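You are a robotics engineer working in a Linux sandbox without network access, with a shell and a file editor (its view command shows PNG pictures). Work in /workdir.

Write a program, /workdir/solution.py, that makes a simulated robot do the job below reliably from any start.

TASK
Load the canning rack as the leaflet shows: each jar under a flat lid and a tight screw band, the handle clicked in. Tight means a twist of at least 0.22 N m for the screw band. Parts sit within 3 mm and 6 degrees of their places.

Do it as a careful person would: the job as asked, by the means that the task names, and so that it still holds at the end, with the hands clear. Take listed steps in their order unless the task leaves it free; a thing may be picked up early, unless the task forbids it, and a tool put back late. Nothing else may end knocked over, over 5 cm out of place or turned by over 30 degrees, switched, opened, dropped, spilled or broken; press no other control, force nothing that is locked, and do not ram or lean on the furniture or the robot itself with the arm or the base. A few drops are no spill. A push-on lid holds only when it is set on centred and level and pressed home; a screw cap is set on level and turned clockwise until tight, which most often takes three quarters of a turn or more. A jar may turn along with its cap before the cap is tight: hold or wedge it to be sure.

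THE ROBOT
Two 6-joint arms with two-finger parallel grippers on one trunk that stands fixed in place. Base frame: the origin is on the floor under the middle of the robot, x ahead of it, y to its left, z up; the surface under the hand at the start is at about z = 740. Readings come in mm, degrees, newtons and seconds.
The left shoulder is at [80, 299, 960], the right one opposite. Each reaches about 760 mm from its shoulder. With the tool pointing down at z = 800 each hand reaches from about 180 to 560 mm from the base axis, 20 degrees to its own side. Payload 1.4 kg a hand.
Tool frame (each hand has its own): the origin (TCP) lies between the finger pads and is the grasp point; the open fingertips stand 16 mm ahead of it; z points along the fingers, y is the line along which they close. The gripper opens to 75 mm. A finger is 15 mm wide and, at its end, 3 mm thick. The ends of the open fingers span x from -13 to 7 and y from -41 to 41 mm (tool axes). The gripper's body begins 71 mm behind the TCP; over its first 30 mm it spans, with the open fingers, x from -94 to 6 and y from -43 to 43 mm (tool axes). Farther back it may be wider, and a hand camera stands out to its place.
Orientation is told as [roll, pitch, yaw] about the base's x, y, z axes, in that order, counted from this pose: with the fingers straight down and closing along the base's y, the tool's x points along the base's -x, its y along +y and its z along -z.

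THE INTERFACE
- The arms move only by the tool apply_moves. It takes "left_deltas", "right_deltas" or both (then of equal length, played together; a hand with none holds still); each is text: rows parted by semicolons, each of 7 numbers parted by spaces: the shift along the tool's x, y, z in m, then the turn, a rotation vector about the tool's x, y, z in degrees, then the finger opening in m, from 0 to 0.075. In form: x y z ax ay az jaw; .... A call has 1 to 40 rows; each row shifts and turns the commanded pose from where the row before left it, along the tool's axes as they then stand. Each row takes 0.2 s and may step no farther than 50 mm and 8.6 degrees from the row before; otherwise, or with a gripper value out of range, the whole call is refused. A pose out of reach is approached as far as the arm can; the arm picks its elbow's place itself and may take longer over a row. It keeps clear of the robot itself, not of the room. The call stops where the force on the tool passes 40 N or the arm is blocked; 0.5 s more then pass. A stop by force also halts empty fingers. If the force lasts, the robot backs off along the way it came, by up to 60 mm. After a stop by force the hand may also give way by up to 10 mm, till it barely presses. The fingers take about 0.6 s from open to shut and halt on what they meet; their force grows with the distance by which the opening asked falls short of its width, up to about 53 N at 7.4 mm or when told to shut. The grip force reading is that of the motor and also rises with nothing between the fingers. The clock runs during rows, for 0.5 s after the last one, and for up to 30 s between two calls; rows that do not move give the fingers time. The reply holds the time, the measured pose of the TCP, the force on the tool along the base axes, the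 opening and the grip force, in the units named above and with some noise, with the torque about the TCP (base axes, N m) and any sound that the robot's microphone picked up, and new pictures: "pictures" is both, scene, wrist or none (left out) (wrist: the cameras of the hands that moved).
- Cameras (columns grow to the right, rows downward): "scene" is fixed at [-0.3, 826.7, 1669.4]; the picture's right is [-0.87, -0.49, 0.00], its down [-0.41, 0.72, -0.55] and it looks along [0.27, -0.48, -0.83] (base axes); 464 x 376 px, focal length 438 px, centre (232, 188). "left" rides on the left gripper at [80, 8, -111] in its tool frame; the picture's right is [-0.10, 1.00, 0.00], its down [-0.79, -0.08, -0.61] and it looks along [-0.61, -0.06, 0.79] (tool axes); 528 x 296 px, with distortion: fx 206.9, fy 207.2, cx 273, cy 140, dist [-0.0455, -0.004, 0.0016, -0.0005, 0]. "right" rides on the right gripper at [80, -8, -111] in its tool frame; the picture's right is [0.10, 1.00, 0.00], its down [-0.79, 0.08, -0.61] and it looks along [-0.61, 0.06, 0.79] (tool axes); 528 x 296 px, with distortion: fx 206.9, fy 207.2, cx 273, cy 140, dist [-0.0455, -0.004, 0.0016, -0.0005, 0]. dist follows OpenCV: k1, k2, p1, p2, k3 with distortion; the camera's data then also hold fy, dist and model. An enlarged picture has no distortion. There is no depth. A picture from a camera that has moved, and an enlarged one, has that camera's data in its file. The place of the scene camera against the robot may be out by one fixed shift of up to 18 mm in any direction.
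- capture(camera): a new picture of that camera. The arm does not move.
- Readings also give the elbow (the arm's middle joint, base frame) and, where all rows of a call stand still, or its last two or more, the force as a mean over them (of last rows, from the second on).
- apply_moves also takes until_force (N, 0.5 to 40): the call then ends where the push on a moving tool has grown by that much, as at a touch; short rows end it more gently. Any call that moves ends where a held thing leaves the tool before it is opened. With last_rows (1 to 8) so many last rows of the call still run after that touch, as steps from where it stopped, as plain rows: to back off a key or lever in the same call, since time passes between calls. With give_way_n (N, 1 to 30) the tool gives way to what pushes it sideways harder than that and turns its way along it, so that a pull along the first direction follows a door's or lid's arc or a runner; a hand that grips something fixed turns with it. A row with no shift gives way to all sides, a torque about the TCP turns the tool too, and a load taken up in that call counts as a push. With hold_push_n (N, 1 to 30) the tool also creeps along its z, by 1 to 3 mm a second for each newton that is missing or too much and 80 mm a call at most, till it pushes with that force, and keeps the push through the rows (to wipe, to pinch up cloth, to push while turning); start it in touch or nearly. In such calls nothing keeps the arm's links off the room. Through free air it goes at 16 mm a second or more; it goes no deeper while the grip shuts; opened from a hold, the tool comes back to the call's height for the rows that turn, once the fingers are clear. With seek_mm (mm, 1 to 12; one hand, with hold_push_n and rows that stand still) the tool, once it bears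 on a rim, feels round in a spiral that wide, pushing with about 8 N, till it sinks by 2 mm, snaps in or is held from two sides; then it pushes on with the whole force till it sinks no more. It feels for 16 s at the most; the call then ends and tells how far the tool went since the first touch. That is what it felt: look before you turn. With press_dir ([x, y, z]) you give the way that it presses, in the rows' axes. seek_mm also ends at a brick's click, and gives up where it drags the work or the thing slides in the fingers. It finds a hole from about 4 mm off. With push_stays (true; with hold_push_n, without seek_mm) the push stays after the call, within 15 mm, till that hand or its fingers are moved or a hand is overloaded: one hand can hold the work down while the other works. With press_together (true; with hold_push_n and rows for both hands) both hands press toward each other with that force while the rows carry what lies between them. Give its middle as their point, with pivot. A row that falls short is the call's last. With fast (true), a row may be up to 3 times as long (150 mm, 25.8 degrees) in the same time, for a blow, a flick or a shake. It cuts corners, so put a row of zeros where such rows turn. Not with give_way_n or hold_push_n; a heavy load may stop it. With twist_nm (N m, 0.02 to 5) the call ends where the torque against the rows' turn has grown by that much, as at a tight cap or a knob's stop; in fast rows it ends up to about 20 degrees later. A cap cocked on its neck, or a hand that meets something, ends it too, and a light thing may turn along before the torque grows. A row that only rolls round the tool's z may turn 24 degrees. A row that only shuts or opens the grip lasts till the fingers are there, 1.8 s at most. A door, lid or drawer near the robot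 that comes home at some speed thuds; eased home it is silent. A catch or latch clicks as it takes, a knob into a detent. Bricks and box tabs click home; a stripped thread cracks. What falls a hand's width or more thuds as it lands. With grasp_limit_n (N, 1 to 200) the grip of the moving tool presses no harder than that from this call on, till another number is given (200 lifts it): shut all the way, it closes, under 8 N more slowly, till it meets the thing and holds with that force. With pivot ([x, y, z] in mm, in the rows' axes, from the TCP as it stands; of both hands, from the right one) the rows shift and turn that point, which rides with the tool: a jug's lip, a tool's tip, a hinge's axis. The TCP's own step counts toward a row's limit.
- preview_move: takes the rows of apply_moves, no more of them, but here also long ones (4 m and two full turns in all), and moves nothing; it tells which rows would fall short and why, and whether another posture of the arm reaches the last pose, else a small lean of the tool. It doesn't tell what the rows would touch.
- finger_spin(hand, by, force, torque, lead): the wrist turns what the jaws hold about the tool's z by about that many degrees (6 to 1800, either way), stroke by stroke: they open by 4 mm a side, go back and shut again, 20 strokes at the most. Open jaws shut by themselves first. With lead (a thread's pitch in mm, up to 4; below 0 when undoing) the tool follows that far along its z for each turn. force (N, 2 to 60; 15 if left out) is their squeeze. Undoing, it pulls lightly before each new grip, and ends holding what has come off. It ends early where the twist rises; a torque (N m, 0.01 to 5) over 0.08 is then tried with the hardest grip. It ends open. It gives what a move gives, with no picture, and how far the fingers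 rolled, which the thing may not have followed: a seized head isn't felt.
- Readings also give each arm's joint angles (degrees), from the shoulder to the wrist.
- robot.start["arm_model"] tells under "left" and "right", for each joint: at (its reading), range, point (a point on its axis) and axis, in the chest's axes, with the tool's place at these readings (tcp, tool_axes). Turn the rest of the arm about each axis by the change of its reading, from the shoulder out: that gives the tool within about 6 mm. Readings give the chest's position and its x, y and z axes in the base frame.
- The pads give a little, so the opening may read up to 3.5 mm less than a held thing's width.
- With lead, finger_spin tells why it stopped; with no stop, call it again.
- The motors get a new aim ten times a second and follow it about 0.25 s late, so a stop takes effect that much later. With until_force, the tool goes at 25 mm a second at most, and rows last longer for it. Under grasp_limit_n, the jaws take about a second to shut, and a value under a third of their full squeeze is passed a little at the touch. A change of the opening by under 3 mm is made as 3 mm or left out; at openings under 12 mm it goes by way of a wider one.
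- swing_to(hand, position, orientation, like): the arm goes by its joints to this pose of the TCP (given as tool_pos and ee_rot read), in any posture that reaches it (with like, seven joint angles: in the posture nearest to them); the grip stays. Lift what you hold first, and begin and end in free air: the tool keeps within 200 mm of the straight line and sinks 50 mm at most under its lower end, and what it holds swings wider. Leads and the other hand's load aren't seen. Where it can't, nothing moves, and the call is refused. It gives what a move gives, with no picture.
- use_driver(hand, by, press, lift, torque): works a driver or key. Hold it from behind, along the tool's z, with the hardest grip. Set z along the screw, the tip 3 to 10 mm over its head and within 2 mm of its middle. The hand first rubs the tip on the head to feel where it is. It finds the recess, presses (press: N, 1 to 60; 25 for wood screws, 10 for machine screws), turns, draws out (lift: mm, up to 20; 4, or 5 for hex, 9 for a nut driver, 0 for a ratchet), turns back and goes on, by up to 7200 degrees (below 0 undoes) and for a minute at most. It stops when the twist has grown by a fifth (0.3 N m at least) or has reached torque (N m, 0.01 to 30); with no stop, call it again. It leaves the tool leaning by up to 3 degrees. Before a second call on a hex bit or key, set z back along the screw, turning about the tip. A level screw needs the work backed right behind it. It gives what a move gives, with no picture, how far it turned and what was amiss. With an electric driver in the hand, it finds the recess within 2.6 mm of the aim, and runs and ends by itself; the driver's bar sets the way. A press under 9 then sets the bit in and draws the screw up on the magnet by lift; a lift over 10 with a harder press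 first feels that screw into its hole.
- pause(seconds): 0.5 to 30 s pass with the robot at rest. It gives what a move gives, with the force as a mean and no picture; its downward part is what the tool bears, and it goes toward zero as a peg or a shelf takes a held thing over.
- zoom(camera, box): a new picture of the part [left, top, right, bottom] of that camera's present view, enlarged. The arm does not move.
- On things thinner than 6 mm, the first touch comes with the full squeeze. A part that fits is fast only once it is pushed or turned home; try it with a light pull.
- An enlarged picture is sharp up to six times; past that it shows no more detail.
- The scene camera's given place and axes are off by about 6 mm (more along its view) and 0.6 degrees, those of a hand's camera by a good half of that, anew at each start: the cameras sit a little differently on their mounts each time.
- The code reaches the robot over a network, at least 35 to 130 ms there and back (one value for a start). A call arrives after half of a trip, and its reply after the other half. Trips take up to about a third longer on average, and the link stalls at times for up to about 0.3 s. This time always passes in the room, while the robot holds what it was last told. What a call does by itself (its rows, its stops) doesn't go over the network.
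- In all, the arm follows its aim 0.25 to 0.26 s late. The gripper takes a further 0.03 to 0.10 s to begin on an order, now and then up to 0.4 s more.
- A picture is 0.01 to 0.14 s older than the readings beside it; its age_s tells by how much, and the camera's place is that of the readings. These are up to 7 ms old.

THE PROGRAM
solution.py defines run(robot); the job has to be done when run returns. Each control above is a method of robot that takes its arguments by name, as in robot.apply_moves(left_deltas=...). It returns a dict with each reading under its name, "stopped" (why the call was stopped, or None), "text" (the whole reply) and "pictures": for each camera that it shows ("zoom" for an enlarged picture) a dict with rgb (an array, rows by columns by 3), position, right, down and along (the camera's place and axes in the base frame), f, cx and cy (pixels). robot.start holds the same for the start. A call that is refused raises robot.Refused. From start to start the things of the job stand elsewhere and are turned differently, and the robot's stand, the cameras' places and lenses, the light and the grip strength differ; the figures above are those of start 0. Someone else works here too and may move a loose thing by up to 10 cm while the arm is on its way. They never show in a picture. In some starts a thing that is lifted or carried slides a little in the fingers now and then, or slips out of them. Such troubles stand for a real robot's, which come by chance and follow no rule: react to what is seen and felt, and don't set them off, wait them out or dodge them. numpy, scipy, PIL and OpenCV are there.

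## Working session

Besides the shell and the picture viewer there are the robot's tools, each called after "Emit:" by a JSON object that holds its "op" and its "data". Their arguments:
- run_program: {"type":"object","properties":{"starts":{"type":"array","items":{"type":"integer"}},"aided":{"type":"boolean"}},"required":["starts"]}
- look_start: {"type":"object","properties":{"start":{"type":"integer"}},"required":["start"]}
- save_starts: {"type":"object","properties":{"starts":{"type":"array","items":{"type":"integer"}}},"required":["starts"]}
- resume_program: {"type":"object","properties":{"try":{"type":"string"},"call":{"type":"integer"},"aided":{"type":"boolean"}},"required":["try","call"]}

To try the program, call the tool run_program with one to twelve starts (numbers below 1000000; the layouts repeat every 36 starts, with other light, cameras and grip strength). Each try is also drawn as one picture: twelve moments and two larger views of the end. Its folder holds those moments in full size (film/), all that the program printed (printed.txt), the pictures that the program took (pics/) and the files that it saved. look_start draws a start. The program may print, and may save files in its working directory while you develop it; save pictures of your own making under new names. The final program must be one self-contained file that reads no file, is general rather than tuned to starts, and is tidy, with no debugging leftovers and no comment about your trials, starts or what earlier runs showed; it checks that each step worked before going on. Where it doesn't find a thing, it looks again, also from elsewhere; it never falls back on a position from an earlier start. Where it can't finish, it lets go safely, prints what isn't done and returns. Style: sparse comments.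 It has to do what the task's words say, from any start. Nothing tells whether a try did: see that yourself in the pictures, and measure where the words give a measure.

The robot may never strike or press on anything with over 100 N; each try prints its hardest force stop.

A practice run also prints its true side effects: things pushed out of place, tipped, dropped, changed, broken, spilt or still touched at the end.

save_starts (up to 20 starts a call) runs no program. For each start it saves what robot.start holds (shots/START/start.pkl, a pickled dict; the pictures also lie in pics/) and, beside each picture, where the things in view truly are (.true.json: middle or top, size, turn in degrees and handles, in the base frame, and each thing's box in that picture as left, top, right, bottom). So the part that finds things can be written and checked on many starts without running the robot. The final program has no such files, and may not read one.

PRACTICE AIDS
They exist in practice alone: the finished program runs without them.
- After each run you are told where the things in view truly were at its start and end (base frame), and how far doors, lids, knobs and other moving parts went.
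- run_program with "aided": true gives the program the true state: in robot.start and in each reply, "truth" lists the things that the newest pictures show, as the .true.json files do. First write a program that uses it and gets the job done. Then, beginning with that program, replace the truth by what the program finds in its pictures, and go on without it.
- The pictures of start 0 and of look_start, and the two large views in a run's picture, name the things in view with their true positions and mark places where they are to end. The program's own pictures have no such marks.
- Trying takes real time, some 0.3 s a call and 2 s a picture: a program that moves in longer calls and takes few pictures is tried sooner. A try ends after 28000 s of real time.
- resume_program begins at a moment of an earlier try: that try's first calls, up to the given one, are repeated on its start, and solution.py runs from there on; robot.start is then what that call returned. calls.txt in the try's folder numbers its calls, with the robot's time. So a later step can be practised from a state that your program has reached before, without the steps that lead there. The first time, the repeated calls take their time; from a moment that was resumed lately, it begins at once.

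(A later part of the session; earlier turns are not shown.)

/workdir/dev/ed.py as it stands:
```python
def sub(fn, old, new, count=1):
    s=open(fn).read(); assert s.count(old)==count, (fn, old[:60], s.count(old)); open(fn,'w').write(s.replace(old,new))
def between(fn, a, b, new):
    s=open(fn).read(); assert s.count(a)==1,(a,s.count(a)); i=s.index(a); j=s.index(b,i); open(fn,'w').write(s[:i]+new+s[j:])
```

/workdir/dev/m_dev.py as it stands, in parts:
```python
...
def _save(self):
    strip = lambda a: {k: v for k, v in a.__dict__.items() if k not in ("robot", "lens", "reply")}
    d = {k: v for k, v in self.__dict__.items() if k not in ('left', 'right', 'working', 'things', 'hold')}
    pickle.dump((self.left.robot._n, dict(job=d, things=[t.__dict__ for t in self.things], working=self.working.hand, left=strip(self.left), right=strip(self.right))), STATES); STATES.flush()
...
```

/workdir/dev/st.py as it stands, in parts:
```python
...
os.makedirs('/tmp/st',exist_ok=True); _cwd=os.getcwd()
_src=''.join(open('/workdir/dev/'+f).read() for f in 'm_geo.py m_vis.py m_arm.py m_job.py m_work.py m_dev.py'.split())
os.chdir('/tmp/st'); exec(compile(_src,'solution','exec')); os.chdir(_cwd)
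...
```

```bash
cd /workdir/dev; cat m_geo.py m_arm.py
```

```text
import copy
import itertools
from dataclasses import dataclass, field

import cv2
import numpy as np
from scipy import ndimage
from scipy.optimize import least_squares
from scipy.spatial.transform import Rotation

TABLE, BOARD = 740.0, 750.0
PLATE = TABLE + 7.0
SIDE = {"left": 1, "right": -1}
DOWN = np.diag([-1.0, 1.0, -1.0])
UP = np.array([0.0, 0.0, 1.0])
Q_LOW = np.array([-148.0, -88, 2, -88, 2, -118])
Q_HIGH = np.array([173.0, 118, 175, 88, 178, 118])


# ---------------------------------------------------------------- geometry

def rx(deg):
    c, s = np.cos(np.radians(deg)), np.sin(np.radians(deg))
    return np.array([[1, 0, 0], [0, c, -s], [0, s, c]])


def ry(deg):
    c, s = np.cos(np.radians(deg)), np.sin(np.radians(deg))
    return np.array([[c, 0, s], [0, 1, 0], [-s, 0, c]])


def rz(deg):
    c, s = np.cos(np.radians(deg)), np.sin(np.radians(deg))
    return np.array([[c, -s, 0], [s, c, 0], [0, 0, 1]])


def rot(vector):
    return cv2.Rodrigues(np.radians(np.asarray(vector, float)))[0]


def rotvec(matrix):
    return Rotation.from_matrix(matrix).as_rotvec(degrees=True)


def polar(radius, deg, z=0.0):
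    return np.array([radius * np.cos(np.radians(deg)), radius * np.sin(np.radians(deg)), z])


def bearing(v):
    return float(np.degrees(np.arctan2(v[1], v[0])))


def wrap(deg, period=360.0):
    return (deg + period / 2) % period - period / 2


def flat(v):
    return np.hypot(np.asarray(v)[..., 0], np.asarray(v)[..., 1])


def lean_of(axis):
    return float(np.degrees(np.arccos(np.clip(axis[2], -1, 1))))


def levelling(axis):
    """The least turn that sets an axis upright."""
    return rot(np.cross(axis, UP) * lean_of(axis) / (flat(axis) + 1e-9))


def circle(radius, z=0.0, step=30.0):
    a = np.radians(np.arange(0, 360, step))
    return np.c_[radius * np.cos(a), radius * np.sin(a), np.full(len(a), z)]


def at_height(p, z):
    return np.array([p[0], p[1], z], float)


def tool(yaw, tilt):
    """Tool axes with a level closing line, the fingers leaning forward by tilt."""
    return rz(yaw) @ ry(-tilt) @ DOWN


def chain(side, q):
    """Joint origins, joint axes, link mass centres and the tool pose."""
    r1 = rz(-side * q[0])
    r2 = r1 @ ry(q[1])
    r3 = r2 @ ry(q[2] - 90)
    r4 = r3 @ ry(q[3] - 90)
    r5 = r4 @ rx(side * (q[4] - 90))
    r6 = r5 @ rz(side * q[5]) @ DOWN
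    base = np.array([60.0, 300.0 * side, 960.0])
    shoulder = base + 20 * r1[:, 0]
    elbow = shoulder + 264 * r2[:, 2]
    wrist = elbow + r3 @ [245, 0, 60]
    hand = wrist - 74 * r4[:, 2]
    origins = np.array([base, shoulder, elbow, wrist, hand, hand])
    axes = np.array([-side * UP, r1[:, 1], r1[:, 1], r1[:, 1], side * r4[:, 0], side * r5[:, 2]])
    centres = np.array([base, shoulder + 130 * r2[:, 2], elbow + r3 @ [120, 0, 55],
                        wrist - 55 * r4[:, 2], hand, hand + r6 @ [15, 0, 80]])
    return origins, axes, centres, hand + r6 @ [44, 0, 166.33], r6


def forward(side, q):
    return chain(side, q)[3:]


def inverse(side, p, axes):
    w = p - axes @ [44, 0, 166.33] - [60, 300 * side, 960]
    turn = bearing(w)
    m = rz(-turn) @ axes @ DOWN
    pitch = np.arctan2(m[0, 2], m[2, 2])
    u, v = flat(w) - 20 + 74 * np.sin(pitch), w[2] + 74 * np.cos(pitch)
    upper, fore = 264.0, np.hypot(245, 60)
    bend = np.arccos(np.clip((u * u + v * v - upper ** 2 - fore ** 2) / (2 * upper * fore), -1, 1))
    q2 = np.arctan2(u, v) - np.arctan2(fore * np.sin(bend), upper + fore * np.cos(bend))
    q3 = bend + np.arctan2(60, 245)
    return np.degrees([-side * np.radians(turn), q2, q3, pitch - q2 - q3 + np.pi,
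                       np.pi / 2 - side * np.arcsin(np.clip(m[1, 2], -1, 1)),
                       side * np.arctan2(m[1, 0], m[1, 1])])


def wrench_torques(side, q, force, moment=(0, 0, 0)):
    """Joint torques (N m) that balance a push and a twist exerted by the tool."""
    origins, axes, _, p, _ = chain(side, q)
    return (np.cross(axes, p - origins) @ force) / 1000 + axes @ moment


def weight_torques(side, q):
    origins, axes, centres, _, _ = chain(side, q)
    mass = np.array([0, 1.47, 0.98, 0.47, 0.4, 0.6])
    moments = np.cumsum((mass[:, None] * centres)[::-1], 0)[::-1]
    lever = moments - np.cumsum(mass[::-1])[::-1, None] * origins
    return (axes[:, 0] * lever[:, 1] - axes[:, 1] * lever[:, 0]) * 9.81e-3


# ---------------------------------------------------------------- the arms

class Failed(Exception):
    """A step did not work."""


FINGER_EDGE = np.array([[-26.7, 37.5, -11], [-6.4, 37.5, 15], [5, 37.5, 15.5], [6, 40, 15], [6, 42.7, 0], [6, 44.8, -12]])
# Outer points of a finger, y counted from its pad; and of the gripper's body and wrist
FINGER = np.array([[6, 3, 15.5], [-6, 3, 15.5], [6, 5, 0], [-18, 4, 0], [6, 9, -16], [-33, 6, -18],
                   [6, 16, -36], [-50, 10, -38], [6, 22, -58], [-25, 22, -58], [-70, 14, -60]])
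BODY = np.array([[x, y, -71] for x in (6, -27, -60, -94) for y in (-45, -15, 15, 45)]
                + [[x, y, -130] for x in (-9, -79) for y in (-35, 35)])


class Arm:
    """One arm: a model of where it truly is, and moves that allow for its soft, sticky joints."""

    STIFFNESS = np.radians([80.0, 80, 80, 10, 10, 10])
    # degrees by which a joint trails its command: unloaded, and per N m as it sinks and as it lifts
    FRICTION = np.array([[0.3, 0.25, 0.3, 0.6, 0.5, 0.45], [0, 0.075, 0.09, 0.3, 0.3, 0], [0, 0.135, 0.15, 0.35, 0.3, 0]])
    BREAKAWAY = np.array([0.15, 0.4, 0.3, 0.05, 0.22, 0.2])
    PLAY = np.array([0.25, 0.8, 0.8, 0.07, 0.05, 0.05])
    # joint offsets, flex, play, shift of the tool, turn of the camera, shift and lean of the whole
    PRIOR = np.r_[np.zeros(6), -0.04, -0.05, -0.05, -0.58, -0.66, -0.2, -0.125, 0, 0, 0, -0.02, -0.05, np.zeros(11)]
    SPREAD = np.r_[1, 1.5, 1.5, 3, 3, 3, 0.01, 0.04, 0.04, 0.2, 0.2, 0.01, 0.035, 0.01, 0.01, 0.02, 0.02, 0.03,
                   1, 1, 1, 0.35, 0.35, 0.35, 20, 20, 20, 0.5, 0.7]

    def __init__(self, robot, hand):
        self.robot, self.hand, self.side = robot, hand, SIDE[hand]
        self.base = np.array([60.0, 300.0 * self.side, 960.0])
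        self.model = self.PRIOR.copy()
        self.load, self.held, self.snapped = 0.0, np.zeros((0, 3)), False
        self.take(robot.start)
        self.command, self.jaw = self.read, min(self.width, 75.0)
        picture = robot.start["pictures"][hand]
        self.mount = self.read[1].T @ (np.array(picture["position"]) - self.read[0])
        self.mount_axes = self.read[1].T @ np.array([picture[k] for k in ("right", "down", "along")]).T
        self.lens = View(picture, self.mount, self.mount_axes)

    def take(self, reply):
        self.reply = reply
        angles = Rotation.from_euler("xyz", reply[self.hand + "_ee_rot"], degrees=True)
        self.read = np.array(reply[self.hand + "_tool_pos"], float), angles.as_matrix() @ DOWN
        self.q, self.width = inverse(self.side, *self.read), reply[self.hand + "_grip_width"]
        self.snapped |= any(sound in reply.get("text", "") for sound in ("snap", "click"))

    def lead(self):
        return inverse(self.side, *self.command) - self.q

    def state(self):
        """The joints' readings and the motors' torques."""
        return self.q, weight_torques(self.side, self.q) + self.STIFFNESS * self.lead()

    def slack(self, torques, model):
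        """By how much the joints truly stand off their readings."""
        return model[:6] + model[6:12] * torques + model[12:18] * np.tanh(torques / self.PLAY)

    def pose(self, state=None, model=None):
        q, torques = state or self.state()
        m = self.model if model is None else model
        p, axes = forward(self.side, q + self.slack(torques, m))
        lean = rx(m[27]) @ ry(m[28])
        return self.base + m[24:27] + lean @ (p + axes @ m[18:21] - self.base), lean @ axes

    def point(self, offset):
        p, axes = self.pose()
        return p + axes @ offset

    def camera(self, state=None, model=None):
        m = self.model if model is None else model
        p, axes = self.pose(state, m)
        # the mount is known against the fingertips, so the camera's own turn goes about them
        turn, tips = rot(m[21:24]), np.array([0, 0, 12.0])
        return p + axes @ (tips + turn @ (self.mount - tips)), axes @ turn @ self.mount_axes

    def joints(self, p, axes):
        """The true joint angles that give the tool this pose."""
        m = self.model
        lean = (rx(m[27]) @ ry(m[28])).T
        return inverse(self.side, self.base + lean @ (p - axes @ m[18:21] - self.base - m[24:27]), lean @ axes)

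    def reaches(self, p, axes, margin=3.0):
        """Whether the joints allow a pose, and the hand keeps clear of the robot there."""
        q = self.joints(p, axes) - self.model[:6]
        within = (q > Q_LOW + margin).all() and (q < Q_HIGH - margin).all() and q[2] > 35 + 2.5 * margin
        nearest = 172 + margin + np.clip(185 * axes[:, 2] @ polar(1, self.heading(p)), -25, 100)
        return bool(within and self.distance(p) > nearest and (p[0] > 215 + margin or self.side * p[1] > 380))

    def heading(self, p):
        return bearing(p - self.base)

    def distance(self, p):
        return float(flat(p[:2] - self.base[:2]))

    def drawn_in(self, p, axes, limit=1000.0):
        """The position, moved toward or away from the arm's base till it is in reach."""
        radius, heading = min(self.distance(p), limit), self.heading(p)
        radii = sorted(radius + np.arange(-300, 150, 5.0), key=lambda r: abs(r - radius))
        places = (at_height(self.base, p[2]) + polar(r, heading) for r in radii if r > 100)
        return next((place for place in places if self.reaches(place, axes)), p)

    def shape(self, opening):
        """Points on the fingers, and on the body and camera, in the tool's axes."""
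        finger = FINGER + [0, opening / 2, 0]
        camera = self.mount + np.array(list(itertools.product((-21, 0, 21), (-21, 21), (-25, 0)))) @ self.mount_axes.T
        return np.r_[finger, finger * [1, -1, 1]], np.r_[BODY, camera]

    def picture(self, box=None):
        if box is None:
            return self.robot.capture(camera=self.hand)["pictures"][self.hand]
        return self.robot.zoom(camera=self.hand, box=[int(v) for v in box])["pictures"]["zoom"]

    def look(self, *clouds):
        """A view without the hand's own parts; enlarged round some points if there are any."""
        box = None
        if clouds:
            pixels = self.lens.placed(*self.camera()).project(np.concatenate(clouds))
            size = np.array(self.lens.rgb.shape[1::-1])
            low, high = np.clip(pixels.min(0), 0, size - 30), np.clip(pixels.max(0), 30, size)
            box = [*low, *np.maximum(high, low + 30)]
        return self.blinded(View(self.picture(box), *self.camera()))

    def blinded(self, view):
        p, axes = self.pose()
        pad = np.array([[6, -1, 17], [-8, -1, 17], [-72, -1, -62], [6, -1, -20]])
        finger = np.r_[pad, FINGER + [0.5, 1.5, 0.5]] + [0, self.width / 2, 0]
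        parts = [finger[finger[:, 2] > -17], finger[finger[:, 2] < -15]]
        parts += [part * [1, -1, 1] for part in parts] + [np.r_[BODY, [[6, 66, -55], [6, -66, -55]]]]
        return view.without(*(p + part @ axes.T for part in parts))

    def find_fingers(self):
        """Measures where the camera sits against the open fingers."""
        view = View(self.picture([175, 85, 375, 175]), self.mount, self.mount_axes)
        points, tangents = along_line(FINGER_EDGE, 6)
        edges = np.r_[points, points * [1, -1, 1]], np.r_[tangents, tangents * [-1, 1, -1]]
        shifts = lattice(1.2, 12, 12, 12)
        shift = shifts[contrast(view, edges, shifts, np.eye(3), [-1, 0, 0], 0.6).argmax()]
        shift, _, share = fit_edges(view, edges, shift, np.eye(3), [5, 5, 5, 0.01, 0.01], (1, 0, 0))
        if share > 0.7:
            self.mount = self.mount - shift
        return share > 0.7

    def sighting(self, view, rack, ids, pixels):
        """Holes seen, weighted so that no view counts for more than the arm's model can be trusted."""
        holes = rack_holes(rack)[ids]
        nudged = [view.placed(view.p + v[:3], rot(v[3:]) @ view.axes).project(holes) - view.project(holes)
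                  for v in np.diag([0.4, 0.4, 0.4, 0.08, 0.08, 0.08])]
        slopes = np.reshape(nudged, (6, -1))
        noise = 0.25 + 0.15 * view.scale(holes.mean(0))
        weights = np.linalg.inv(np.linalg.cholesky(slopes.T @ slopes + noise ** 2 * np.eye(2 * len(ids))))
        return view, self.state(), ids, pixels, weights

    def calibrate(self, sightings, rack, rack_known):
        """Fits the model, and the rack's pose unless it is known, to holes seen from several postures."""
        q = inverse(self.side, self.base + [330, 0, -100], DOWN)
        nominal = q, weight_torques(self.side, q)

        def misfit(x):
            model = self.PRIOR + x[:-3] * self.SPREAD
            holes = rack_holes(rack + x[-3:])
            out = [weights @ (view.placed(*self.camera(state, model)).project(holes[ids]) - pixels).ravel()
                   for view, state, ids, pixels, weights in sightings]
            anchor = x[-3:] / 0.3 if rack_known else (self.pose(nominal, model)[0] - forward(self.side, q)[0]) / 6
            return np.r_[np.concatenate(out), x[:-3], anchor]

        fit = least_squares(misfit, np.r_[(self.model - self.PRIOR) / self.SPREAD, 0, 0, 0], method="lm")
        self.model = self.PRIOR + fit.x[:-3] * self.SPREAD
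        return rack + fit.x[-3:], np.sqrt(np.mean(fit.fun ** 2))

    def send(self, aims, wait=3):
        """Plays joint aims as rows of tool steps, then stands still for some rows."""
        p, axes = self.command
        rows = []
        for aim in aims:
            goal, goal_axes = forward(self.side, np.clip(aim, Q_LOW + 0.3, Q_HIGH - 0.3))
            turn = rotvec(axes.T @ goal_axes)
            n = int(max(np.linalg.norm(goal - p) / 49, np.linalg.norm(turn) / 8.5)) + 1
            shift = (goal - p) / n
            for _ in range(n):
                p = p + shift
                rows.append((np.r_[axes.T @ shift / 1000, turn / n], p, axes @ rot(turn / n)))
                axes = rows[-1][2]
        rows += [(np.zeros(6), p, axes)] * wait
        for k in range(0, len(rows), 40):
            part = rows[k:k + 40]
            text = ";".join(" ".join(f"{v:.6f}" for v in (*r[0], self.jaw / 1000)) for r in part)
            reply = self.robot.apply_moves(**{self.hand + "_deltas": text}, pictures="none")
            self.take(reply)
            self.command = part[-1][1:]
            if reply["stopped"] or "out of reach" in reply["text"]:
                self.resync()
                if reply["stopped"] or k + 40 < len(rows):
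                    raise Failed(f"the {self.hand} arm stopped: {reply['stopped'] or 'out of reach'}")

    def resync(self):
        """After a move that was cut short the commanded pose is unknown, so it is set outright."""
        self.command = p, axes = forward(self.side, self.q + self.sag(self.q))
        angles = Rotation.from_matrix(axes @ DOWN).as_euler("xyz", degrees=True)
        try:
            self.take(self.robot.swing_to(hand=self.hand, position=p.tolist(), orientation=angles.tolist(),
                                          like=self.reply[self.hand + "_joint angles"]))
        except self.robot.Refused:
            pass

    def sag(self, q, force=(0, 0, 0), moment=(0, 0, 0)):
        return wrench_torques(self.side, q, self.load * UP + force, moment) / self.STIFFNESS

    def drag(self, q, way):
        weight = weight_torques(self.side, q)
        return way * (self.FRICTION[0] + np.abs(weight) * np.where(way * weight > 0, self.FRICTION[2], self.FRICTION[1]))

    def follow(self, poses, wait=3, force=(0, 0, 0), moment=(0, 0, 0)):
        """Goes through true poses while pushing and twisting as told."""
        last = self.q + self.slack(self.state()[1], self.model)
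        way, aims = np.clip((self.lead() - self.sag(self.q)) / self.drag(self.q, 1), -1, 1), []
        for p, axes in poses:
            true = self.joints(p, axes)
            q = true - self.model[:6]
            way = np.clip(way + (true - last) / 0.15, -1, 1)
            lead = self.drag(q, way) + self.sag(q, force, moment)
            aims.append(true - self.slack(weight_torques(self.side, q) + self.STIFFNESS * lead, self.model) + lead)
            last = true
        self.send(aims, wait)

    def line(self, start, end, step=30.0, turn=7.0):
        """Poses from start to end, on a way that curves round the arm's base."""
        ends = []
        for p, axes in (start, end):
            angles = Rotation.from_matrix(rz(-self.heading(p)) @ axes @ DOWN).as_euler("ZYX", degrees=True)
            ends.append(np.r_[self.distance(p), self.heading(p), p[2], angles])
        change = ends[1] - ends[0]
        n = int(max(np.linalg.norm(end[0] - start[0]) / step, np.linalg.norm(change[3:] + [change[1], 0, 0]) / turn)) + 1
        return [(at_height(self.base, z) + polar(r, heading), rz(heading + yaw) @ ry(pitch) @ rx(roll) @ DOWN)
                for r, heading, z, yaw, pitch, roll in np.linspace(*ends, n + 1)[1:]]

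    def move(self, p, axes=None, step=30.0, wait=3, force=(0, 0, 0)):
        here = self.pose()
        self.follow(self.line(here, (p, here[1] if axes is None else axes), step), wait, force)

    def rise(self, height, step=15.0, wait=0):
        p, axes = self.pose()
        self.move(self.drawn_in(p + height * UP, axes), step=step, wait=wait)

    def slopes(self, offset):
        """How far a point that rides with the tool goes for a degree of each joint."""
        origins, axes = chain(self.side, self.q)[:2]
        return np.radians(np.cross(axes, self.read[0] + self.read[1] @ offset - origins)).T

    def trim(self, target, offset, within, level, tries=5):
        """Nudges a riding point to the target with short pulses, which beat the joints' sticking."""
        extra = np.zeros((2, 6))
        for count in range(tries + 1):
            slopes, step, error = self.slopes(offset), np.zeros(6), target - self.point(offset)
            step[[1, 3, 4]] = np.clip(np.linalg.solve(slopes[:, [1, 3, 4]], error), -2.5, 2.5)
            sizes = np.abs(step) * np.linalg.norm(slopes, axis=0)
            if flat(sizes[3:5]) < within and sizes[1] < level or count == tries:
                return count < tries
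            step[sizes < [0, level, 0, 0.55 * within, 0.55 * within, 0]] = 0
            way, start, sag = np.sign(step), self.q, self.sag(self.q)
            sense = (way > 0).astype(int), np.arange(6)
            pulse = self.drag(start, way) + way * (self.BREAKAWAY + extra[sense]) + step / [1, 1, 1, 0.72, 0.65, 1]
            self.send([start + sag + pulse] * 2 + [start + sag + 0.8 * step], 0)
            extra[sense] = np.clip(extra[sense] + 0.6 * way * (step - self.q + start), -0.4, 0.8)

    def settle(self, target, offset, axes, within=1.0, level=2.5, step=12.0):
        """Takes a point that rides with the tool to the target, as closely as asked."""
        for _ in range(2):
            self.move(target - axes @ offset, axes, step, 2)
            if np.linalg.norm(target - self.point(offset)) < 8:
                break
        return self.trim(target, offset, within, level)

    def arc(self, offset):
        """The way of a riding point, for each millimetre of height, when the shoulder alone turns."""
        slope = self.slopes(offset)[:, 1]
        return slope / slope[2]

    def lower(self, offset, z, press):
        """Sinks by the shoulder alone, so that the other joints stay stuck where they were trimmed."""
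        step = np.zeros(6)
        step[1] = max(self.point(offset)[2] - z, 1.0) / -self.slopes(offset)[2, 1]
        start = self.q + self.drag(self.q, np.sign(step))
        self.send([start + t * step + self.sag(self.q, -t * press * UP) for t in (0.4, 0.7, 1.0)], 1)

    def land(self, target, offset, axes, height, within, press):
        """Sets a riding point down on the target from some height; gives how far off it has come to rest."""
        self.move(target + height * UP - axes @ offset, axes, 15.0, 2)
        self.trim(target + height * self.arc(offset), offset, within, 0.45 * height, 6)
        self.lower(offset, target[2] - 1, press)
        return self.point(offset) - target

    def wiggle(self, swing, press):
        """Stirs with the wrist while pressing down."""
        start = self.q + self.sag(self.q, -press * UP) + [0, 1, 0, 0, 0, 0]
        self.send([start + swing * np.array([0, 0, 0, a, b, 0]) for a, b in ((1, 0), (0, 1), (-1, 0), (0, -1), (0, 0))], 0)

    def grip(self, opening):
        self.jaw = opening
        self.send([], 1)
```

```bash
cd /workdir/dev; cat m_vis.py
```

```text
# ---------------------------------------------------------------- cameras

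def tones(rgb):
    """Brightness, redness and yellowness, in which edges count alike in shade and in glare."""
    r, g, b = np.moveaxis(np.log(np.asarray(rgb, np.float32) + 12), -1, 0)
    return np.stack([(r + g + b) / 3, 1.4 * (r - g), 1.4 * (g - b)], -1)


class View:
    """A picture with its lens and its place in the room."""

    def __init__(self, picture, p, axes):
        self.rgb, self.blurred = picture["rgb"], {}
        self.p, self.axes = p, axes
        self.focal = np.array([picture["f"], picture.get("fy", picture["f"])])
        self.dist = np.array(picture.get("dist", np.zeros(5)), float)
        self.centre = np.array([picture["cx"], picture["cy"]]) - (0.95 if self.dist.any() else 0.5)
        self.open = np.zeros(self.rgb.shape[:2], np.uint8)
        self.open[2:-2, 2:-2] = 1

    def placed(self, p, axes):
        other = copy.copy(self)
        other.p, other.axes = p, axes
        return other

    def project(self, points):
        c = (np.asarray(points, float) - self.p) @ self.axes
        depth = np.maximum(c[..., 2], 1e-3)
        x, y = np.clip(c[..., 0] / depth, -1.9, 1.9), np.clip(c[..., 1] / depth, -1.1, 1.1)
        k1, k2, p1, p2, k3 = self.dist
        r2 = x * x + y * y
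        gain = 1 + r2 * (k1 + r2 * (k2 + r2 * k3))
        return np.stack([x * gain + 2 * p1 * x * y + p2 * (r2 + 2 * x * x),
                         y * gain + p1 * (r2 + 2 * y * y) + 2 * p2 * x * y], -1) * self.focal + self.centre

    def scale(self, point):
        return self.focal[0] / np.linalg.norm(point - self.p)

    def onto(self, point, z):
        """Where the line of sight through a point meets a level."""
        return self.p + (point - self.p) * (z - self.p[2]) / (point[2] - self.p[2])

    def without(self, *solids):
        """The same view, blind where these convex clouds of points stand."""
        other = copy.copy(self)
        other.open = self.open.copy()
        for points in solids:
            cv2.fillConvexPoly(other.open, cv2.convexHull(np.rint(self.project(points)).astype(np.int32)), 0)
        return other

    def free(self, pixels):
        h, w = self.open.shape
        at = np.rint(pixels).astype(int)
        return self.open[at[..., 1].clip(0, h - 1), at[..., 0].clip(0, w - 1)] > 0

    def sample(self, pixels, blur=0.0):
        if blur not in self.blurred:
            image = self.rgb.astype(np.float32)
            self.blurred[blur] = cv2.GaussianBlur(image, (0, 0), blur) if blur else image
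        uv = np.asarray(pixels, np.float32)
        return cv2.remap(self.blurred[blur], uv[..., 0], uv[..., 1], cv2.INTER_LINEAR, borderMode=cv2.BORDER_REPLICATE)

    def footprint(self, z):
        """Middle and half width of what the picture shows well on a level."""
        grid = at_height(self.p, z) + lattice(20, 420, 420, 0)
        grid = grid[self.free(self.project(grid)) & (flat(grid - self.p) < 1.5 * (self.p[2] - z))]
        low, high = (grid.min(0), grid.max(0)) if len(grid) else (at_height(self.p, z),) * 2
        return (low + high) / 2, int((high - low).max() / 2 + 20)

    def from_above(self, centre, half, step=1.0, axes=np.eye(3)):
        """The picture as seen square on to a plane through centre, and where it is valid."""
        g = np.arange(-half, half + step / 2, step)
        grid = centre + g[:, None, None] * axes[:, 0] + g[None, :, None] * axes[:, 1]
        pixels = self.project(grid)
        blur = round(0.3 * step * self.scale(centre), 1)
        return self.sample(pixels, blur if blur > 0.4 else 0.0), self.free(pixels), grid


def peaks(score, size, least):
    i, j = np.nonzero((score == ndimage.maximum_filter(score, size)) & (score > least))
    order = np.argsort(-score[i, j])
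    return i[order], j[order]


# ---------------------------------------------------------------- outlines

def normals_of(view, points, tangents):
    pixels = view.project(points)
    along = view.project(points + 0.01 * tangents) - pixels
    return pixels, along[..., ::-1] * [1, -1] / (np.linalg.norm(along, axis=-1, keepdims=True) + 1e-12)


def find_edges(view, pixels, normals, reach, weights):
    """Offsets along the normals to the best edges nearby, and how clear they are."""
    offsets = np.arange(-reach - 1, reach + 1.1, 0.5)
    grid = pixels[:, None] + offsets[None, :, None] * normals[:, None]
    along = normals[:, ::-1] * [-1, 1]
    colour = sum(view.sample(grid + s * along[:, None], 0.7) for s in (-2, -1, 0, 1, 2)) / 5
    t = tones(colour) * weights
    steps = np.linalg.norm(t[:, 4:] - t[:, :-4], axis=-1) * view.free(grid[:, 2:-2])
    offsets, rows = offsets[2:-2], np.arange(len(pixels))
    k = np.clip((steps * np.exp(-0.5 * (offsets / reach) ** 2)).argmax(1), 2, len(offsets) - 3)
    # the edge lies where the colour itself is half way, not its logarithm
    window = colour[rows[:, None], k[:, None] + np.arange(-2, 7)]
    change = window[:, -1] - window[:, 0]
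    share = ((window - window[:, :1]) * change[:, None]).sum(-1) / ((change ** 2).sum(-1)[:, None] + 1e-6)
    shift = np.clip(0.5 * (4.5 - share.clip(0, 1).sum(1)), -1, 1)
    return offsets[k] + shift, np.clip(steps[rows, k] / 0.2 - 0.25, 0, 1)


def fit_edges(view, edges, centre, axes, spread, weights):
    """Place and axes of a thing whose edges lie within 3 mm of the guess, and the share of them that is seen."""
    prior, scale, x = np.array(spread, float), view.scale(centre), np.zeros(5)

    def turned(v):
        return axes @ rot([v[3], v[4], 0])

    for reach in (3.0 * scale, 2.0 * scale, 1.2 * scale, 3, 2.5):
        def outline(v):
            return centre + v[:3] + edges[0] @ turned(v).T

        pixels, normals = normals_of(view, outline(x), edges[1] @ turned(x).T)
        slopes = np.array([((view.project(outline(x + 0.1 * e)) - pixels) * normals).sum(1) / 0.1 for e in np.eye(5)]).T
        found, clear = find_edges(view, pixels, normals, max(reach, 2.5), weights)
        step, noise = np.zeros(5), 0.6 + 0.3 * scale
        for width in np.geomspace(max(reach, 2), max(reach / 4, 0.6), 6):
            weight = clear / (1 + ((found - slopes @ step) / width) ** 2) ** 2 / noise ** 2
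            step = np.linalg.solve(slopes.T * weight @ slopes + np.diag(prior ** -2),
                                   slopes.T @ (weight * found) - x / prior ** 2)
        x = x + step
    hits = (np.abs(found - slopes @ step) < 0.7 + 0.1 * scale) & (clear > 0.2)
    return centre + x[:3], turned(x), hits.sum() / max(view.free(pixels).sum(), 0.7 * len(hits))


def along_line(corners, count):
    t = (np.arange(count)[:, None] + 0.5) / count
    points = np.concatenate([a + t * (b - a) for a, b in zip(corners, corners[1:])])
    return points, np.repeat(np.diff(corners, axis=0), count, 0)


def silhouette(view, profile, centre, axes):
    """Evenly spread points and tangents round a convex turned shape, in its own axes."""
    cloud = np.concatenate([circle(r, z, 10) for r, z in profile])
    pixels = view.project(centre + cloud @ axes.T).astype(np.float32)
    hull = cv2.convexHull(pixels, returnPoints=False).ravel()
    hull = np.r_[hull, hull[0]]
    run = np.r_[0, np.cumsum(np.linalg.norm(np.diff(pixels[hull], axis=0), axis=1))]
    points = np.array([np.interp(np.arange(72) / 72 * run[-1], run, c) for c in cloud[hull].T]).T
    return points, np.roll(points, -1, 0) - np.roll(points, 1, 0)


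def contrast(view, edges, centres, axes, weights, most, gap=0.6):
    """For each of many places: how much more of a tone lies inside the outline than outside."""
    pixels, normals = normals_of(view, centres[:, None] + edges[0] @ axes.T, edges[1] @ axes.T)
    gap = 1 + gap * view.scale(centres.mean(0))
    step = (tones(view.sample(pixels - gap * normals, 1.0)) - tones(view.sample(pixels + gap * normals, 1.0))) @ weights
    seen = view.free(pixels)
    return (step.clip(-most / 2, most) * seen).sum(1) / np.maximum(seen.sum(1), 0.8 * seen.shape[1]) / most


def lattice(step, *halves):
    return np.array(list(itertools.product(*(np.arange(-h, h + 0.01, step) for h in halves))))


# ---------------------------------------------------------------- jars, lids, bands and the handle

# Circles about the middle of a thing's top: radius, height, and how far a point may face the camera to show
OUTLINE = {
    "jar": [(20.55, -7.4, -1, 0.2), (20.65, 0.0, 0.6, 1)],
    "lid": [(24.2, -0.1, -1, 0.15), (24.2, -2.1, 0.15, 1)],
    "band": [(19.85, 0.0, -1, 1), (26.8, -0.3, -1, 0.1)],
}
RINGS = {"jar": (-6.0, [20.5]), "lid": (-1.0, [24.5]), "band": (0.0, [20.0, 27.0])}
TONE_WEIGHTS = {"jar": (0.5, 1.0, 0.3), "lid": (0.6, 1.0, 1.0), "band": (1.0, 1.0, 1.0)}
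KNOB = [(10.7, 0.0), (12.5, -0.7), (13.2, -2.5), (13.2, -32.0), (12.5, -33.8), (10.7, -34.5)]
KNOB_TOP = 911.0
JELLY_TONE = (0.0, 0.6, -0.8)
JELLY = [(19.4, 30.0), (24.0, 19.0), (24.0, -27.0), (21.0, -31.0)]


def ring_kernel(radius):
    i, j = np.mgrid[-31:32, -31:32].astype(np.float32)
    weight = np.exp(-0.5 * ((np.hypot(i, j) - radius) / 0.8) ** 2)
    angle = 2 * np.arctan2(j, i)
    return np.array([weight * np.cos(angle), weight * np.sin(angle), weight]) / weight.sum()


def ring_map(view, kind, centre, half, axes=np.eye(3)):
    """For each place round centre: how well the edges there run in this kind's circles."""
    height, radii = RINGS[kind]
    top, valid, grid = view.from_above(centre + height * axes[:, 2], half + 30, 1.0, axes)
    t = cv2.GaussianBlur(tones(top) * np.float32(TONE_WEIGHTS[kind]), (0, 0), 0.8)
    gi, gj = (cv2.Sobel(t, -1, *d) / 8 for d in ((0, 1), (1, 0)))
    power = (gi * gi + gj * gj).sum(-1) + 0.025 ** 2
    valid = ndimage.binary_erosion(valid, iterations=2).astype(np.float32)
    fields = [valid * (gi * gi - gj * gj).sum(-1) / power, valid * 2 * (gi * gj).sum(-1) / power, valid]
    kernel = sum(ring_kernel(r) for r in radii) / len(radii)
    a, b, seen = (cv2.filter2D(f, -1, k.astype(np.float32))[30:-30, 30:-30] for f, k in zip(fields, kernel))
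    return (a + b) / np.maximum(seen, 0.7), grid[30:-30, 30:-30] - height * axes[:, 2]


def fit_round(view, kind, centre, depth, lean, axes=np.eye(3)):
    ring = circle(1.0, 0, 3)
    facing = ring @ polar(1, bearing((view.p - centre) @ axes))
    parts = [(ring[(facing >= low) & (facing <= high)], r, z) for r, z, low, high in OUTLINE[kind]]
    edges = np.concatenate([u * r + z * UP for u, r, z in parts]), np.concatenate([np.cross(UP, u) for u, _, _ in parts])
    return fit_edges(view, edges, centre, axes, [20, 20, depth, lean, lean], TONE_WEIGHTS[kind])


def ring_tones(view, centre, axes, *radii, rank=50):
    pixels = view.project(centre + np.concatenate([circle(r, 0, 12) for r in radii]) @ axes.T)
    seen = view.free(pixels)
    return np.percentile(tones(view.sample(pixels[None], 0.7))[0][seen if seen.any() else ~seen], rank, 0)


def measure(view, kind, guess, within=12, depth=6.0, axes=np.eye(3)):
    """The best fit of a jar's, lid's or band's top near the guess: middle, axes and the share of edges seen."""
    best = guess, axes, 0.0
    leans = [np.zeros(3)] + [polar(16, a) for a in range(0, 360, 60)] * (kind != "jar")
    for lean in leans:
        plane = rot(lean) @ axes
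        score, grid = ring_map(view, kind, guess, within, plane)
        for start in grid[peaks(score, 5, max(0.7 * score.max(), 0.2))][:2]:
            fit = fit_round(view, kind, start, depth, 0.01 if kind == "jar" else 8.0, plane)
            best = max(best, fit, key=lambda f: f[2])
        if best[2] > 0.8:
            break
    return best


def coloured_like(view, kind, centre, axes):
    centre = centre + RINGS[kind][0] * axes[:, 2]
    inner, rim, outer = (ring_tones(view, centre, axes, *radii) for radii in ((5, 10, 15), (22.5, 24), (33, 37)))
    if kind == "jar":
        glaring = inner[0] > outer[0] - 0.2 and inner[1] > 0.08
        red = ring_tones(view, centre, axes, 10, 16, rank=85)[1] > 0.8
        return inner[1] > 0.9 or ((glaring or red) and inner[2] < 0.25 + 0.2 * inner[1])
    if kind == "lid":
        glaring = inner[0] > 5.2 and rim[2] > 0.28 and inner[1] < 0.45
        return glaring or (min(inner[2], rim[2]) > 0.66 and inner[1] < 0.62 * inner[2])
    if centre[2] > PLATE + 55:
        return abs(rim[1]) < 0.28 and rim[2] < min(0.45, inner[2] - 0.15)
    return abs(rim[1]) < 0.28 and rim[2] < 0.38 and inner[2] < 0.75 and inner[0] < 5.3


def identify(view, kind, guess, within, depth, axis=UP):
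    """Top and axis of a jar, lid or band near the guess, or None."""
    centre, axes, share = measure(view, kind, guess, within, depth, levelling(axis).T)
    needed = 0.5 if coloured_like(view, kind, centre, axes) else 0.85
    LOG.write(f"   identify {kind} {fmt(centre)} {fmt(centre - guess)} share {share:.2f}/{needed} lean {fmt(rotvec(axes))}\n")  #D
    return (centre, axes[:, 2]) if share > needed and np.linalg.norm(centre - guess) < within + 12 else None


def find_round(view, kind, z, allowed):
    """Merit and place of all that looks like this kind on a level."""
    score, grid = ring_map(view, kind, *view.footprint(z))
    found = []
    for i, j in list(zip(*peaks(score, 25, 0.3)))[:30]:
        if allowed(grid[i, j]) and coloured_like(view, kind, grid[i, j], np.eye(3)):
            centre, axes, share = measure(view, kind, grid[i, j], 3)
            if share > 0.6 and share * score[i, j] > 0.27 and coloured_like(view, kind, centre, axes):
                found.append((share * score[i, j], view.onto(centre, z)))
    return found


def blobs(view, z, weights, radius, least):
    """Places on a level where a tone stands out from what lies round it."""
    top, valid, grid = view.from_above(*view.footprint(z), 2.0)
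    field, valid = tones(top) @ np.float32(weights), valid.astype(np.float32)
    near, far = (cv2.GaussianBlur(field * valid, (0, 0), s) / (cv2.GaussianBlur(valid, (0, 0), s) + 1e-3)
                 for s in (radius / 4, radius))
    return grid[peaks((near - far) * valid, radius, least)][:5]


def measure_knob(view, guess, within=12, depth=4.0):
    edges = silhouette(view, KNOB, guess, np.eye(3))
    centres = guess + lattice(2.0, within, within, 0)
    merit = contrast(view, edges, centres, np.eye(3), [-1, 0, 0], 0.5)
    centre = centres[merit.argmax()]
    edges = silhouette(view, KNOB, centre, np.eye(3))
    centre, _, share = fit_edges(view, edges, centre, np.eye(3), [20, 20, depth, 0.01, 0.01], (1, 0.5, 0.5))
    inside = ring_tones(view, centre - 16 * UP, np.eye(3), 3, 7)
    return share * merit.max() * (np.abs(inside[1:]).max() < 0.25), centre


def find_knob(view, allowed):
    fits = [measure_knob(view, at_height(spot, KNOB_TOP), 16) for spot in blobs(view, KNOB_TOP - 16, (-1, 0, 0), 14, 0.2)
            if allowed(spot)]
    return [(merit, view.onto(top, KNOB_TOP)) for merit, top in fits if merit > 0.4]


def measure_rod(view, tip, axis):
    """The middle of the rod's end, at the given height along it, and the share of its edges that is seen."""
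    axes = levelling(axis).T
    edges = silhouette(view, [(4.0, 0.0), (4.0, 120.0)], tip, axes)
    edges = tuple(e[edges[0][:, 2] < 70] for e in edges)
    around = circle(1.0, 0, 10)
    around = around[around @ polar(1, bearing((view.p - tip) @ axes)) > 0.2]
    edges = np.r_[edges[0], 4 * around], np.r_[edges[1], np.cross(UP, around)]
    fits = [fit_edges(view, edges, tip + shift, axes, [4, 4, 0.01, 1, 1], (1, 0.5, 0.5)) for shift in lattice(4, 8, 8, 0)]
    return max(fits, key=lambda fit: fit[2] - flat(fit[0] - tip) / 100)[::2]


def measure_socket(view, guess, within=10):
    around = circle(1.0, 0, 10)
    edges = 4.5 * around, np.cross(around, UP)
    centres = guess + lattice(0.5, within, within, 0)
    merit = contrast(view, edges, centres, np.eye(3), [-1, 0, 0], 0.4)
    centre, _, share = fit_edges(view, edges, centres[merit.argmax()], np.eye(3), [1, 1, 0.01, 0.01, 0.01], (1, 0, 0))
    return centre if merit.max() > 0.8 and share > 0.45 else None


def lying_axes(heading):
    return rz(heading) @ ry(90)


def measure_lying(view, guess, within=12):
    """Merit, middle and the mouth's heading of a jar on its side."""
    fits = []
    for heading in range(0, 360, 12):
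        axes = lying_axes(heading)
        edges, centres = silhouette(view, JELLY, guess, axes), guess + lattice(3.0, within, within, 0)
        merit = contrast(view, edges, centres, axes, JELLY_TONE, 0.25, 2.5)
        fits.append((merit.max(), centres[merit.argmax()], heading))
    first = max(fits, key=lambda f: f[0])
    other = max((f for f in fits if abs(wrap(f[2] - first[2])) > 140), key=lambda f: f[0])
    fits = []
    for _, centre, rough in (first, other):
        for heading in rough + np.arange(-9, 10, 3.0):
            axes = lying_axes(heading)
            edges, centres = silhouette(view, JELLY, centre, axes), centre + lattice(1.0, 3, 3, 0)
            merit = contrast(view, edges, centres, axes, JELLY_TONE, 0.25, 1.2)
            fits.append((merit.max(), centres[merit.argmax()], heading))
    return max(fits, key=lambda f: f[0])


def find_lying(view, allowed):
    fits = [measure_lying(view, spot) for spot in blobs(view, BOARD + 23, JELLY_TONE, 28, 0.1) if allowed(spot)]
    return [fit for fit in fits if fit[0] > 0.4]


# ---------------------------------------------------------------- the rack

RING_RADIUS = 85.0
HOLES = np.array([polar(r, 30 + 60 * k) for r in (40, 106) for k in range(6)]
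                 + [polar(RING_RADIUS, 60 * k) + polar(12, 60 * k + 120 * j) for k in range(6) for j in range(3)])


def rack_holes(rack):
    return HOLES @ rz(rack[2]).T + at_height(rack, PLATE)


def dark_spots(view, centre, half):
    top, valid, grid = view.from_above(at_height(centre, PLATE), half)
    smooth = cv2.GaussianBlur(np.log(top.mean(-1) + 25), (0, 0), 2.8)
    xx, yy, xy = (cv2.Sobel(smooth, -1, i, j) / 4 for i, j in ((2, 0), (0, 2), (1, 1)))
    e = ((xx + yy) / 2 - np.hypot((xx - yy) / 2, xy)) * 2.8 ** 2
    i, j = peaks(e, 7, 0.1)
    keep = ndimage.binary_erosion(valid, iterations=5)[i, j]
    i, j = i[keep], j[keep]
    di = (e[i - 1, j] - e[i + 1, j]) / (2 * (e[i - 1, j] - 2 * e[i, j] + e[i + 1, j]) - 1e-9)
    dj = (e[i, j - 1] - e[i, j + 1]) / (2 * (e[i, j - 1] - 2 * e[i, j] + e[i, j + 1]) - 1e-9)
    return grid[i, j] + np.c_[di, dj, 0 * di]


def vote_for_rack(spots, yaws, scales):
    best = (0.0, None, None)
    for yaw in yaws:
        for scale in scales:
            pattern = scale * HOLES @ rz(yaw).T
            votes = (spots[:, None, :2] - pattern[None, :, :2]).reshape(-1, 2)
            low = votes.min(0)
            cells = np.rint((votes - low) / 2).astype(int)
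            tally = np.zeros(cells.max(0) + 1, np.float32)
            np.add.at(tally, tuple(cells.T), 1)
            tally = cv2.GaussianBlur(tally, (7, 7), 1.3, borderType=cv2.BORDER_CONSTANT)
            peak = np.unravel_index(tally.argmax(), tally.shape)
            if tally[peak] > best[0]:
                centre = low + 2 * np.array(peak)
                best = (tally[peak], np.r_[centre, yaw], pattern + at_height(centre, PLATE))
    return best[1:]


def match_rack(view, centre, half, yaws):
    """Rough rack pose, hole numbers and hole pixels in a view whose own pose may be degrees off."""
    spots = dark_spots(view, centre, half)
    if len(spots) < 8:
        return None
    rack, expected = vote_for_rack(spots, yaws, (0.9, 0.95, 1.0, 1.05, 1.1))
    holes, fitted, x = rack_holes(rack), view, np.zeros(6)
    for tolerance in (6, 5, 3, 2):
        gaps = np.linalg.norm(spots[:, None] - expected[None], axis=-1)
        ids = np.nonzero(gaps.min(0) < tolerance)[0]
        if len(ids) < 8:
            return None
        pixels = fitted.project(spots[gaps.argmin(0)[ids]])

        def misfit(v):
            seen = view.placed(view.p + v[:3], rot(v[3:]) @ view.axes).project(holes[ids])
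            return np.r_[(seen - pixels).ravel() / 0.3, v / [25, 25, 25, 5, 5, 5]]

        x = least_squares(misfit, x, loss="soft_l1").x
        fitted = view.placed(view.p + x[:3], rot(x[3:]) @ view.axes)
        spots, expected = dark_spots(fitted, rack, 130), holes
        if len(spots) < 8:
            return None
    return (rack, ids, pixels) if len(ids) >= 13 else None


def track_rack(view, rack, within, turn):
    """The rack's pose near the given one, the plate's height, and how many holes tell so."""
    spots = dark_spots(view, rack, 125 + within)
    best = (0.0, None, None)
    for yaw in np.arange(-turn, turn + 0.1, 1.5):
        offsets = spots[:, None] - rack_holes(rack + [0, 0, yaw])[None]
        near = np.argwhere(flat(offsets) < within)
        shifts = offsets[tuple(near.T)]
        agree = np.exp(-(flat(shifts[:, None] - shifts[None]) / 2.5) ** 2)
        if len(near) and agree.sum(1).max() > best[0]:
            k = agree.sum(1).argmax()
            best = agree[k].sum(), near[agree[k] > 0.25], np.r_[shifts[k, :2], yaw, 0]
    if best[0] < 2:
        return rack, PLATE, 0
    pixels, scale = view.project(spots[best[1][:, 0]]), view.scale(at_height(rack, PLATE))

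    def misfit(x):
        seen = view.project(rack_holes(rack + x[:3])[best[1][:, 1]] + x[3] * UP)
        return np.r_[(seen - pixels).ravel() / scale / 0.4, x[2] / turn, x[3] / 3]

    fit = least_squares(misfit, best[2], loss="cauchy")
    return rack + fit.x[:3], PLATE + fit.x[3], int((flat(fit.fun[:-2].reshape(-1, 2)) < 3).sum())
```

```bash
cd /workdir/dev; python3 - <<'E'
from ed import *
sub('m_dev.py',"('left', 'right', 'working', 'things', 'hold')}","('left', 'right', 'working', 'things', 'hold', 'misses')}")
E
cd ..; for s in 7; do grep -E "TROUBLE|review|!!|lid off|pinch|hook|drawn|level|  depth|lifted|tight |put down|==|target lid|pick " runs/026_start$s/notes.txt | cut -c1-230 | tail -70; done
```

```text
206 310s == 4 (3 3 1 1 1 3)
208 314s pick left lid [447.8 26.7 771.6] (0.31 -34.62 10)
220 329s lid off [0.78 -0.61 -1.20] 0.24 (499 170 821 -163 0) (499 170 784 -32 0)
220 329s == 2 (3 3 1 1 3 3)
222 332s pick left lid [362.7 -62.4 771.9] (0.00 -49.49 10)
236 351s lid off [0.3 1.9 0.7] 4.02 (480 318 822 -129 4) (482 315 784 42 0)
240 356s pinch -1.84 10 [0.3 -0.5 1.8]
244 361s lid off [1.7 0.5 -0.1] 0.40 (481 316 821 -129 0) (482 316 784 42 0)
244 361s == 3 (3 3 3 1 3 3)
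246 365s pick left lid [364.2 27.4 772.8] (0.00 -41.22 10)
261 384s lid off [0.81 -0.92 -0.97] 0.51 (447 237 821 -149 0) (448 237 784 172 0)
261 384s == 0 (3 3 3 3 3 3)
263 388s pick left band [635.8 28.4 762.8] (43.25 -9.51 46)
270 398s target lid [-0.58 -1.35 -0.08] 0.34 (616 258 821 -120 0)
274 404s hook 0.00 46.09 [0.4 -1.2 -2.9] 57.73
275 405s   drawn [-2.2 -1.0 -3.1]
276 406s   level [-3.4 -0.3 -5.8]
278 406s   depth 5.56 1.65 (jar (614 259 785 -157 2) band (546 13 757 80 0) rel -123.00 rack (531 248 759 7 0))
376 538s tight ([-1.3 -2.6 -0.9] 0.02) (jar (616 256 784 64 0) band (546 13 757 80 0) rel 16.00 rack (531 248 759 7 0))
376 538s == 5 (5 3 3 3 3 3)
380 544s pick left band [545.2 -110.3 763.1] (38.52 -40.26 41)
387 554s target lid [-0.7 -3.5 -0.4] 0.46 (583 179 821 -137 0)
391 560s hook 0.00 41.37 [-1.1 -0.6 -3.8] 73.58
392 561s   drawn [-2.8 0.7 -4.0]
393 563s   level [-4.2 0.8 -6.0]
395 563s   depth 5.60 2.58 (jar (579 180 785 -114 2) band (578 180 824 35 3) rel 149.00 rack (531 248 759 7 0))
482 664s tight ([-2.2 -3.6 -1.4] 0.19) (jar (582 179 784 142 0) band (582 179 818 -76 0) rel 142.00 rack (531 248 759 7 0))
482 664s == 1 (5 3 3 3 3 5)
484 668s pick left band [541.4 8.6 763.1] (20.34 -30.40 30)
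493 680s target lid [3.6 0.0 -0.4] 0.97 (567 328 821 -104 0)
496 685s hook 0.00 29.94 [-0.3 0.4 -2.0] 59.71
497 686s   drawn [-4.0 0.4 -2.2]
498 688s   level [-7.6 -0.7 -4.6]
500 688s   depth 4.57 2.80 (jar (562 325 785 -149 2) band (560 325 824 112 3) rel -99.00 rack (531 248 759 7 0))
557 755s tight ([-1.19 0.40 -0.84] 0.49) (jar (564 327 784 -178 0) band (564 327 818 78 0) rel -104.00 rack (531 248 759 7 0))
557 755s == 4 (5 5 3 3 3 5)
559 760s pick left band [451.8 -101.5 763.3] (22.25 -44.95 30)
568 772s target lid [-0.4 -2.0 0.1] 1.38 (499 170 821 -163 0)
574 780s hook 0.00 29.21 [-0.8 -0.2 -3.4] 81.73
575 781s   drawn [-4.9 -0.1 -3.9]
576 783s   level [-6.5 -1.5 -6.0]
578 783s   depth 5.82 3.58 (jar (495 170 785 -32 3) band (492 170 824 59 3) rel 91.00 rack (531 248 759 7 0))
625 850s tight ([-2.4 0.5 -3.3] 0.59) (jar (497 172 784 -94 0) band (497 172 818 -11 0) rel 83.00 rack (531 248 759 7 0))
625 850s == 2 (5 5 3 3 5 5)
628 859s pick right band [632.0 -195.1 766.2] (20.23 10.16 30)
635 871s put down band [405.2 -17.8 764.0] [-0.7 0.3 3.6]
641 883s pick left band [399.8 -19.7 762.7] (0.00 -42.67 10)
650 896s target lid [1.6 -1.9 -0.6] 2.14 (481 316 821 -129 0)
654 902s hook 0.00 9.90 [-0.20 -0.56 -1.17] 59.30
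655 903s   drawn [-4.9 0.6 -1.8]
656 905s   level [-7.2 0.7 -3.7]
659 906s   depth 4.17 4.86 (jar (478 315 786 42 4) band (564 327 818 78 0) rel 36.00 rack (531 248 759 7 0))
662 908s   lifted [3.7 0.4 0.9] (jar (477 315 802 42 4) band (564 327 818 78 0) rel 36.00 rack (531 248 759 7 0))
682 936s review 2 3 (0 0 0)
682 936s TROUBLE the band can't be lined up with its jar
684 939s == 2 (5 5 0 3 5 5)
693 958s put down band [405.2 -17.8 764.0] [-16.3 -3.5 66.2]
750 1024s TROUBLE the lying jar is out of reach
752 1026s == 2 (5 5 0 3 5 5)
770 1058s TROUBLE the lying jar is out of reach
772 1061s == 2 (5 5 0 3 5 5)
790 1094s TROUBLE the lying jar is out of reach
792 1096s == 2 (5 5 0 3 5 5)
810 1129s TROUBLE the lying jar is out of reach
812 1132s == 2 (5 5 0 3 5 5)
830 1164s TROUBLE the lying jar is out of reach
832 1167s == 2 (5 5 0 3 5 5)
850 1200s TROUBLE the lying jar is out of reach
852 1202s == 2 (5 5 0 3 5 5)
870 1235s TROUBLE the lying jar is out of reach
```

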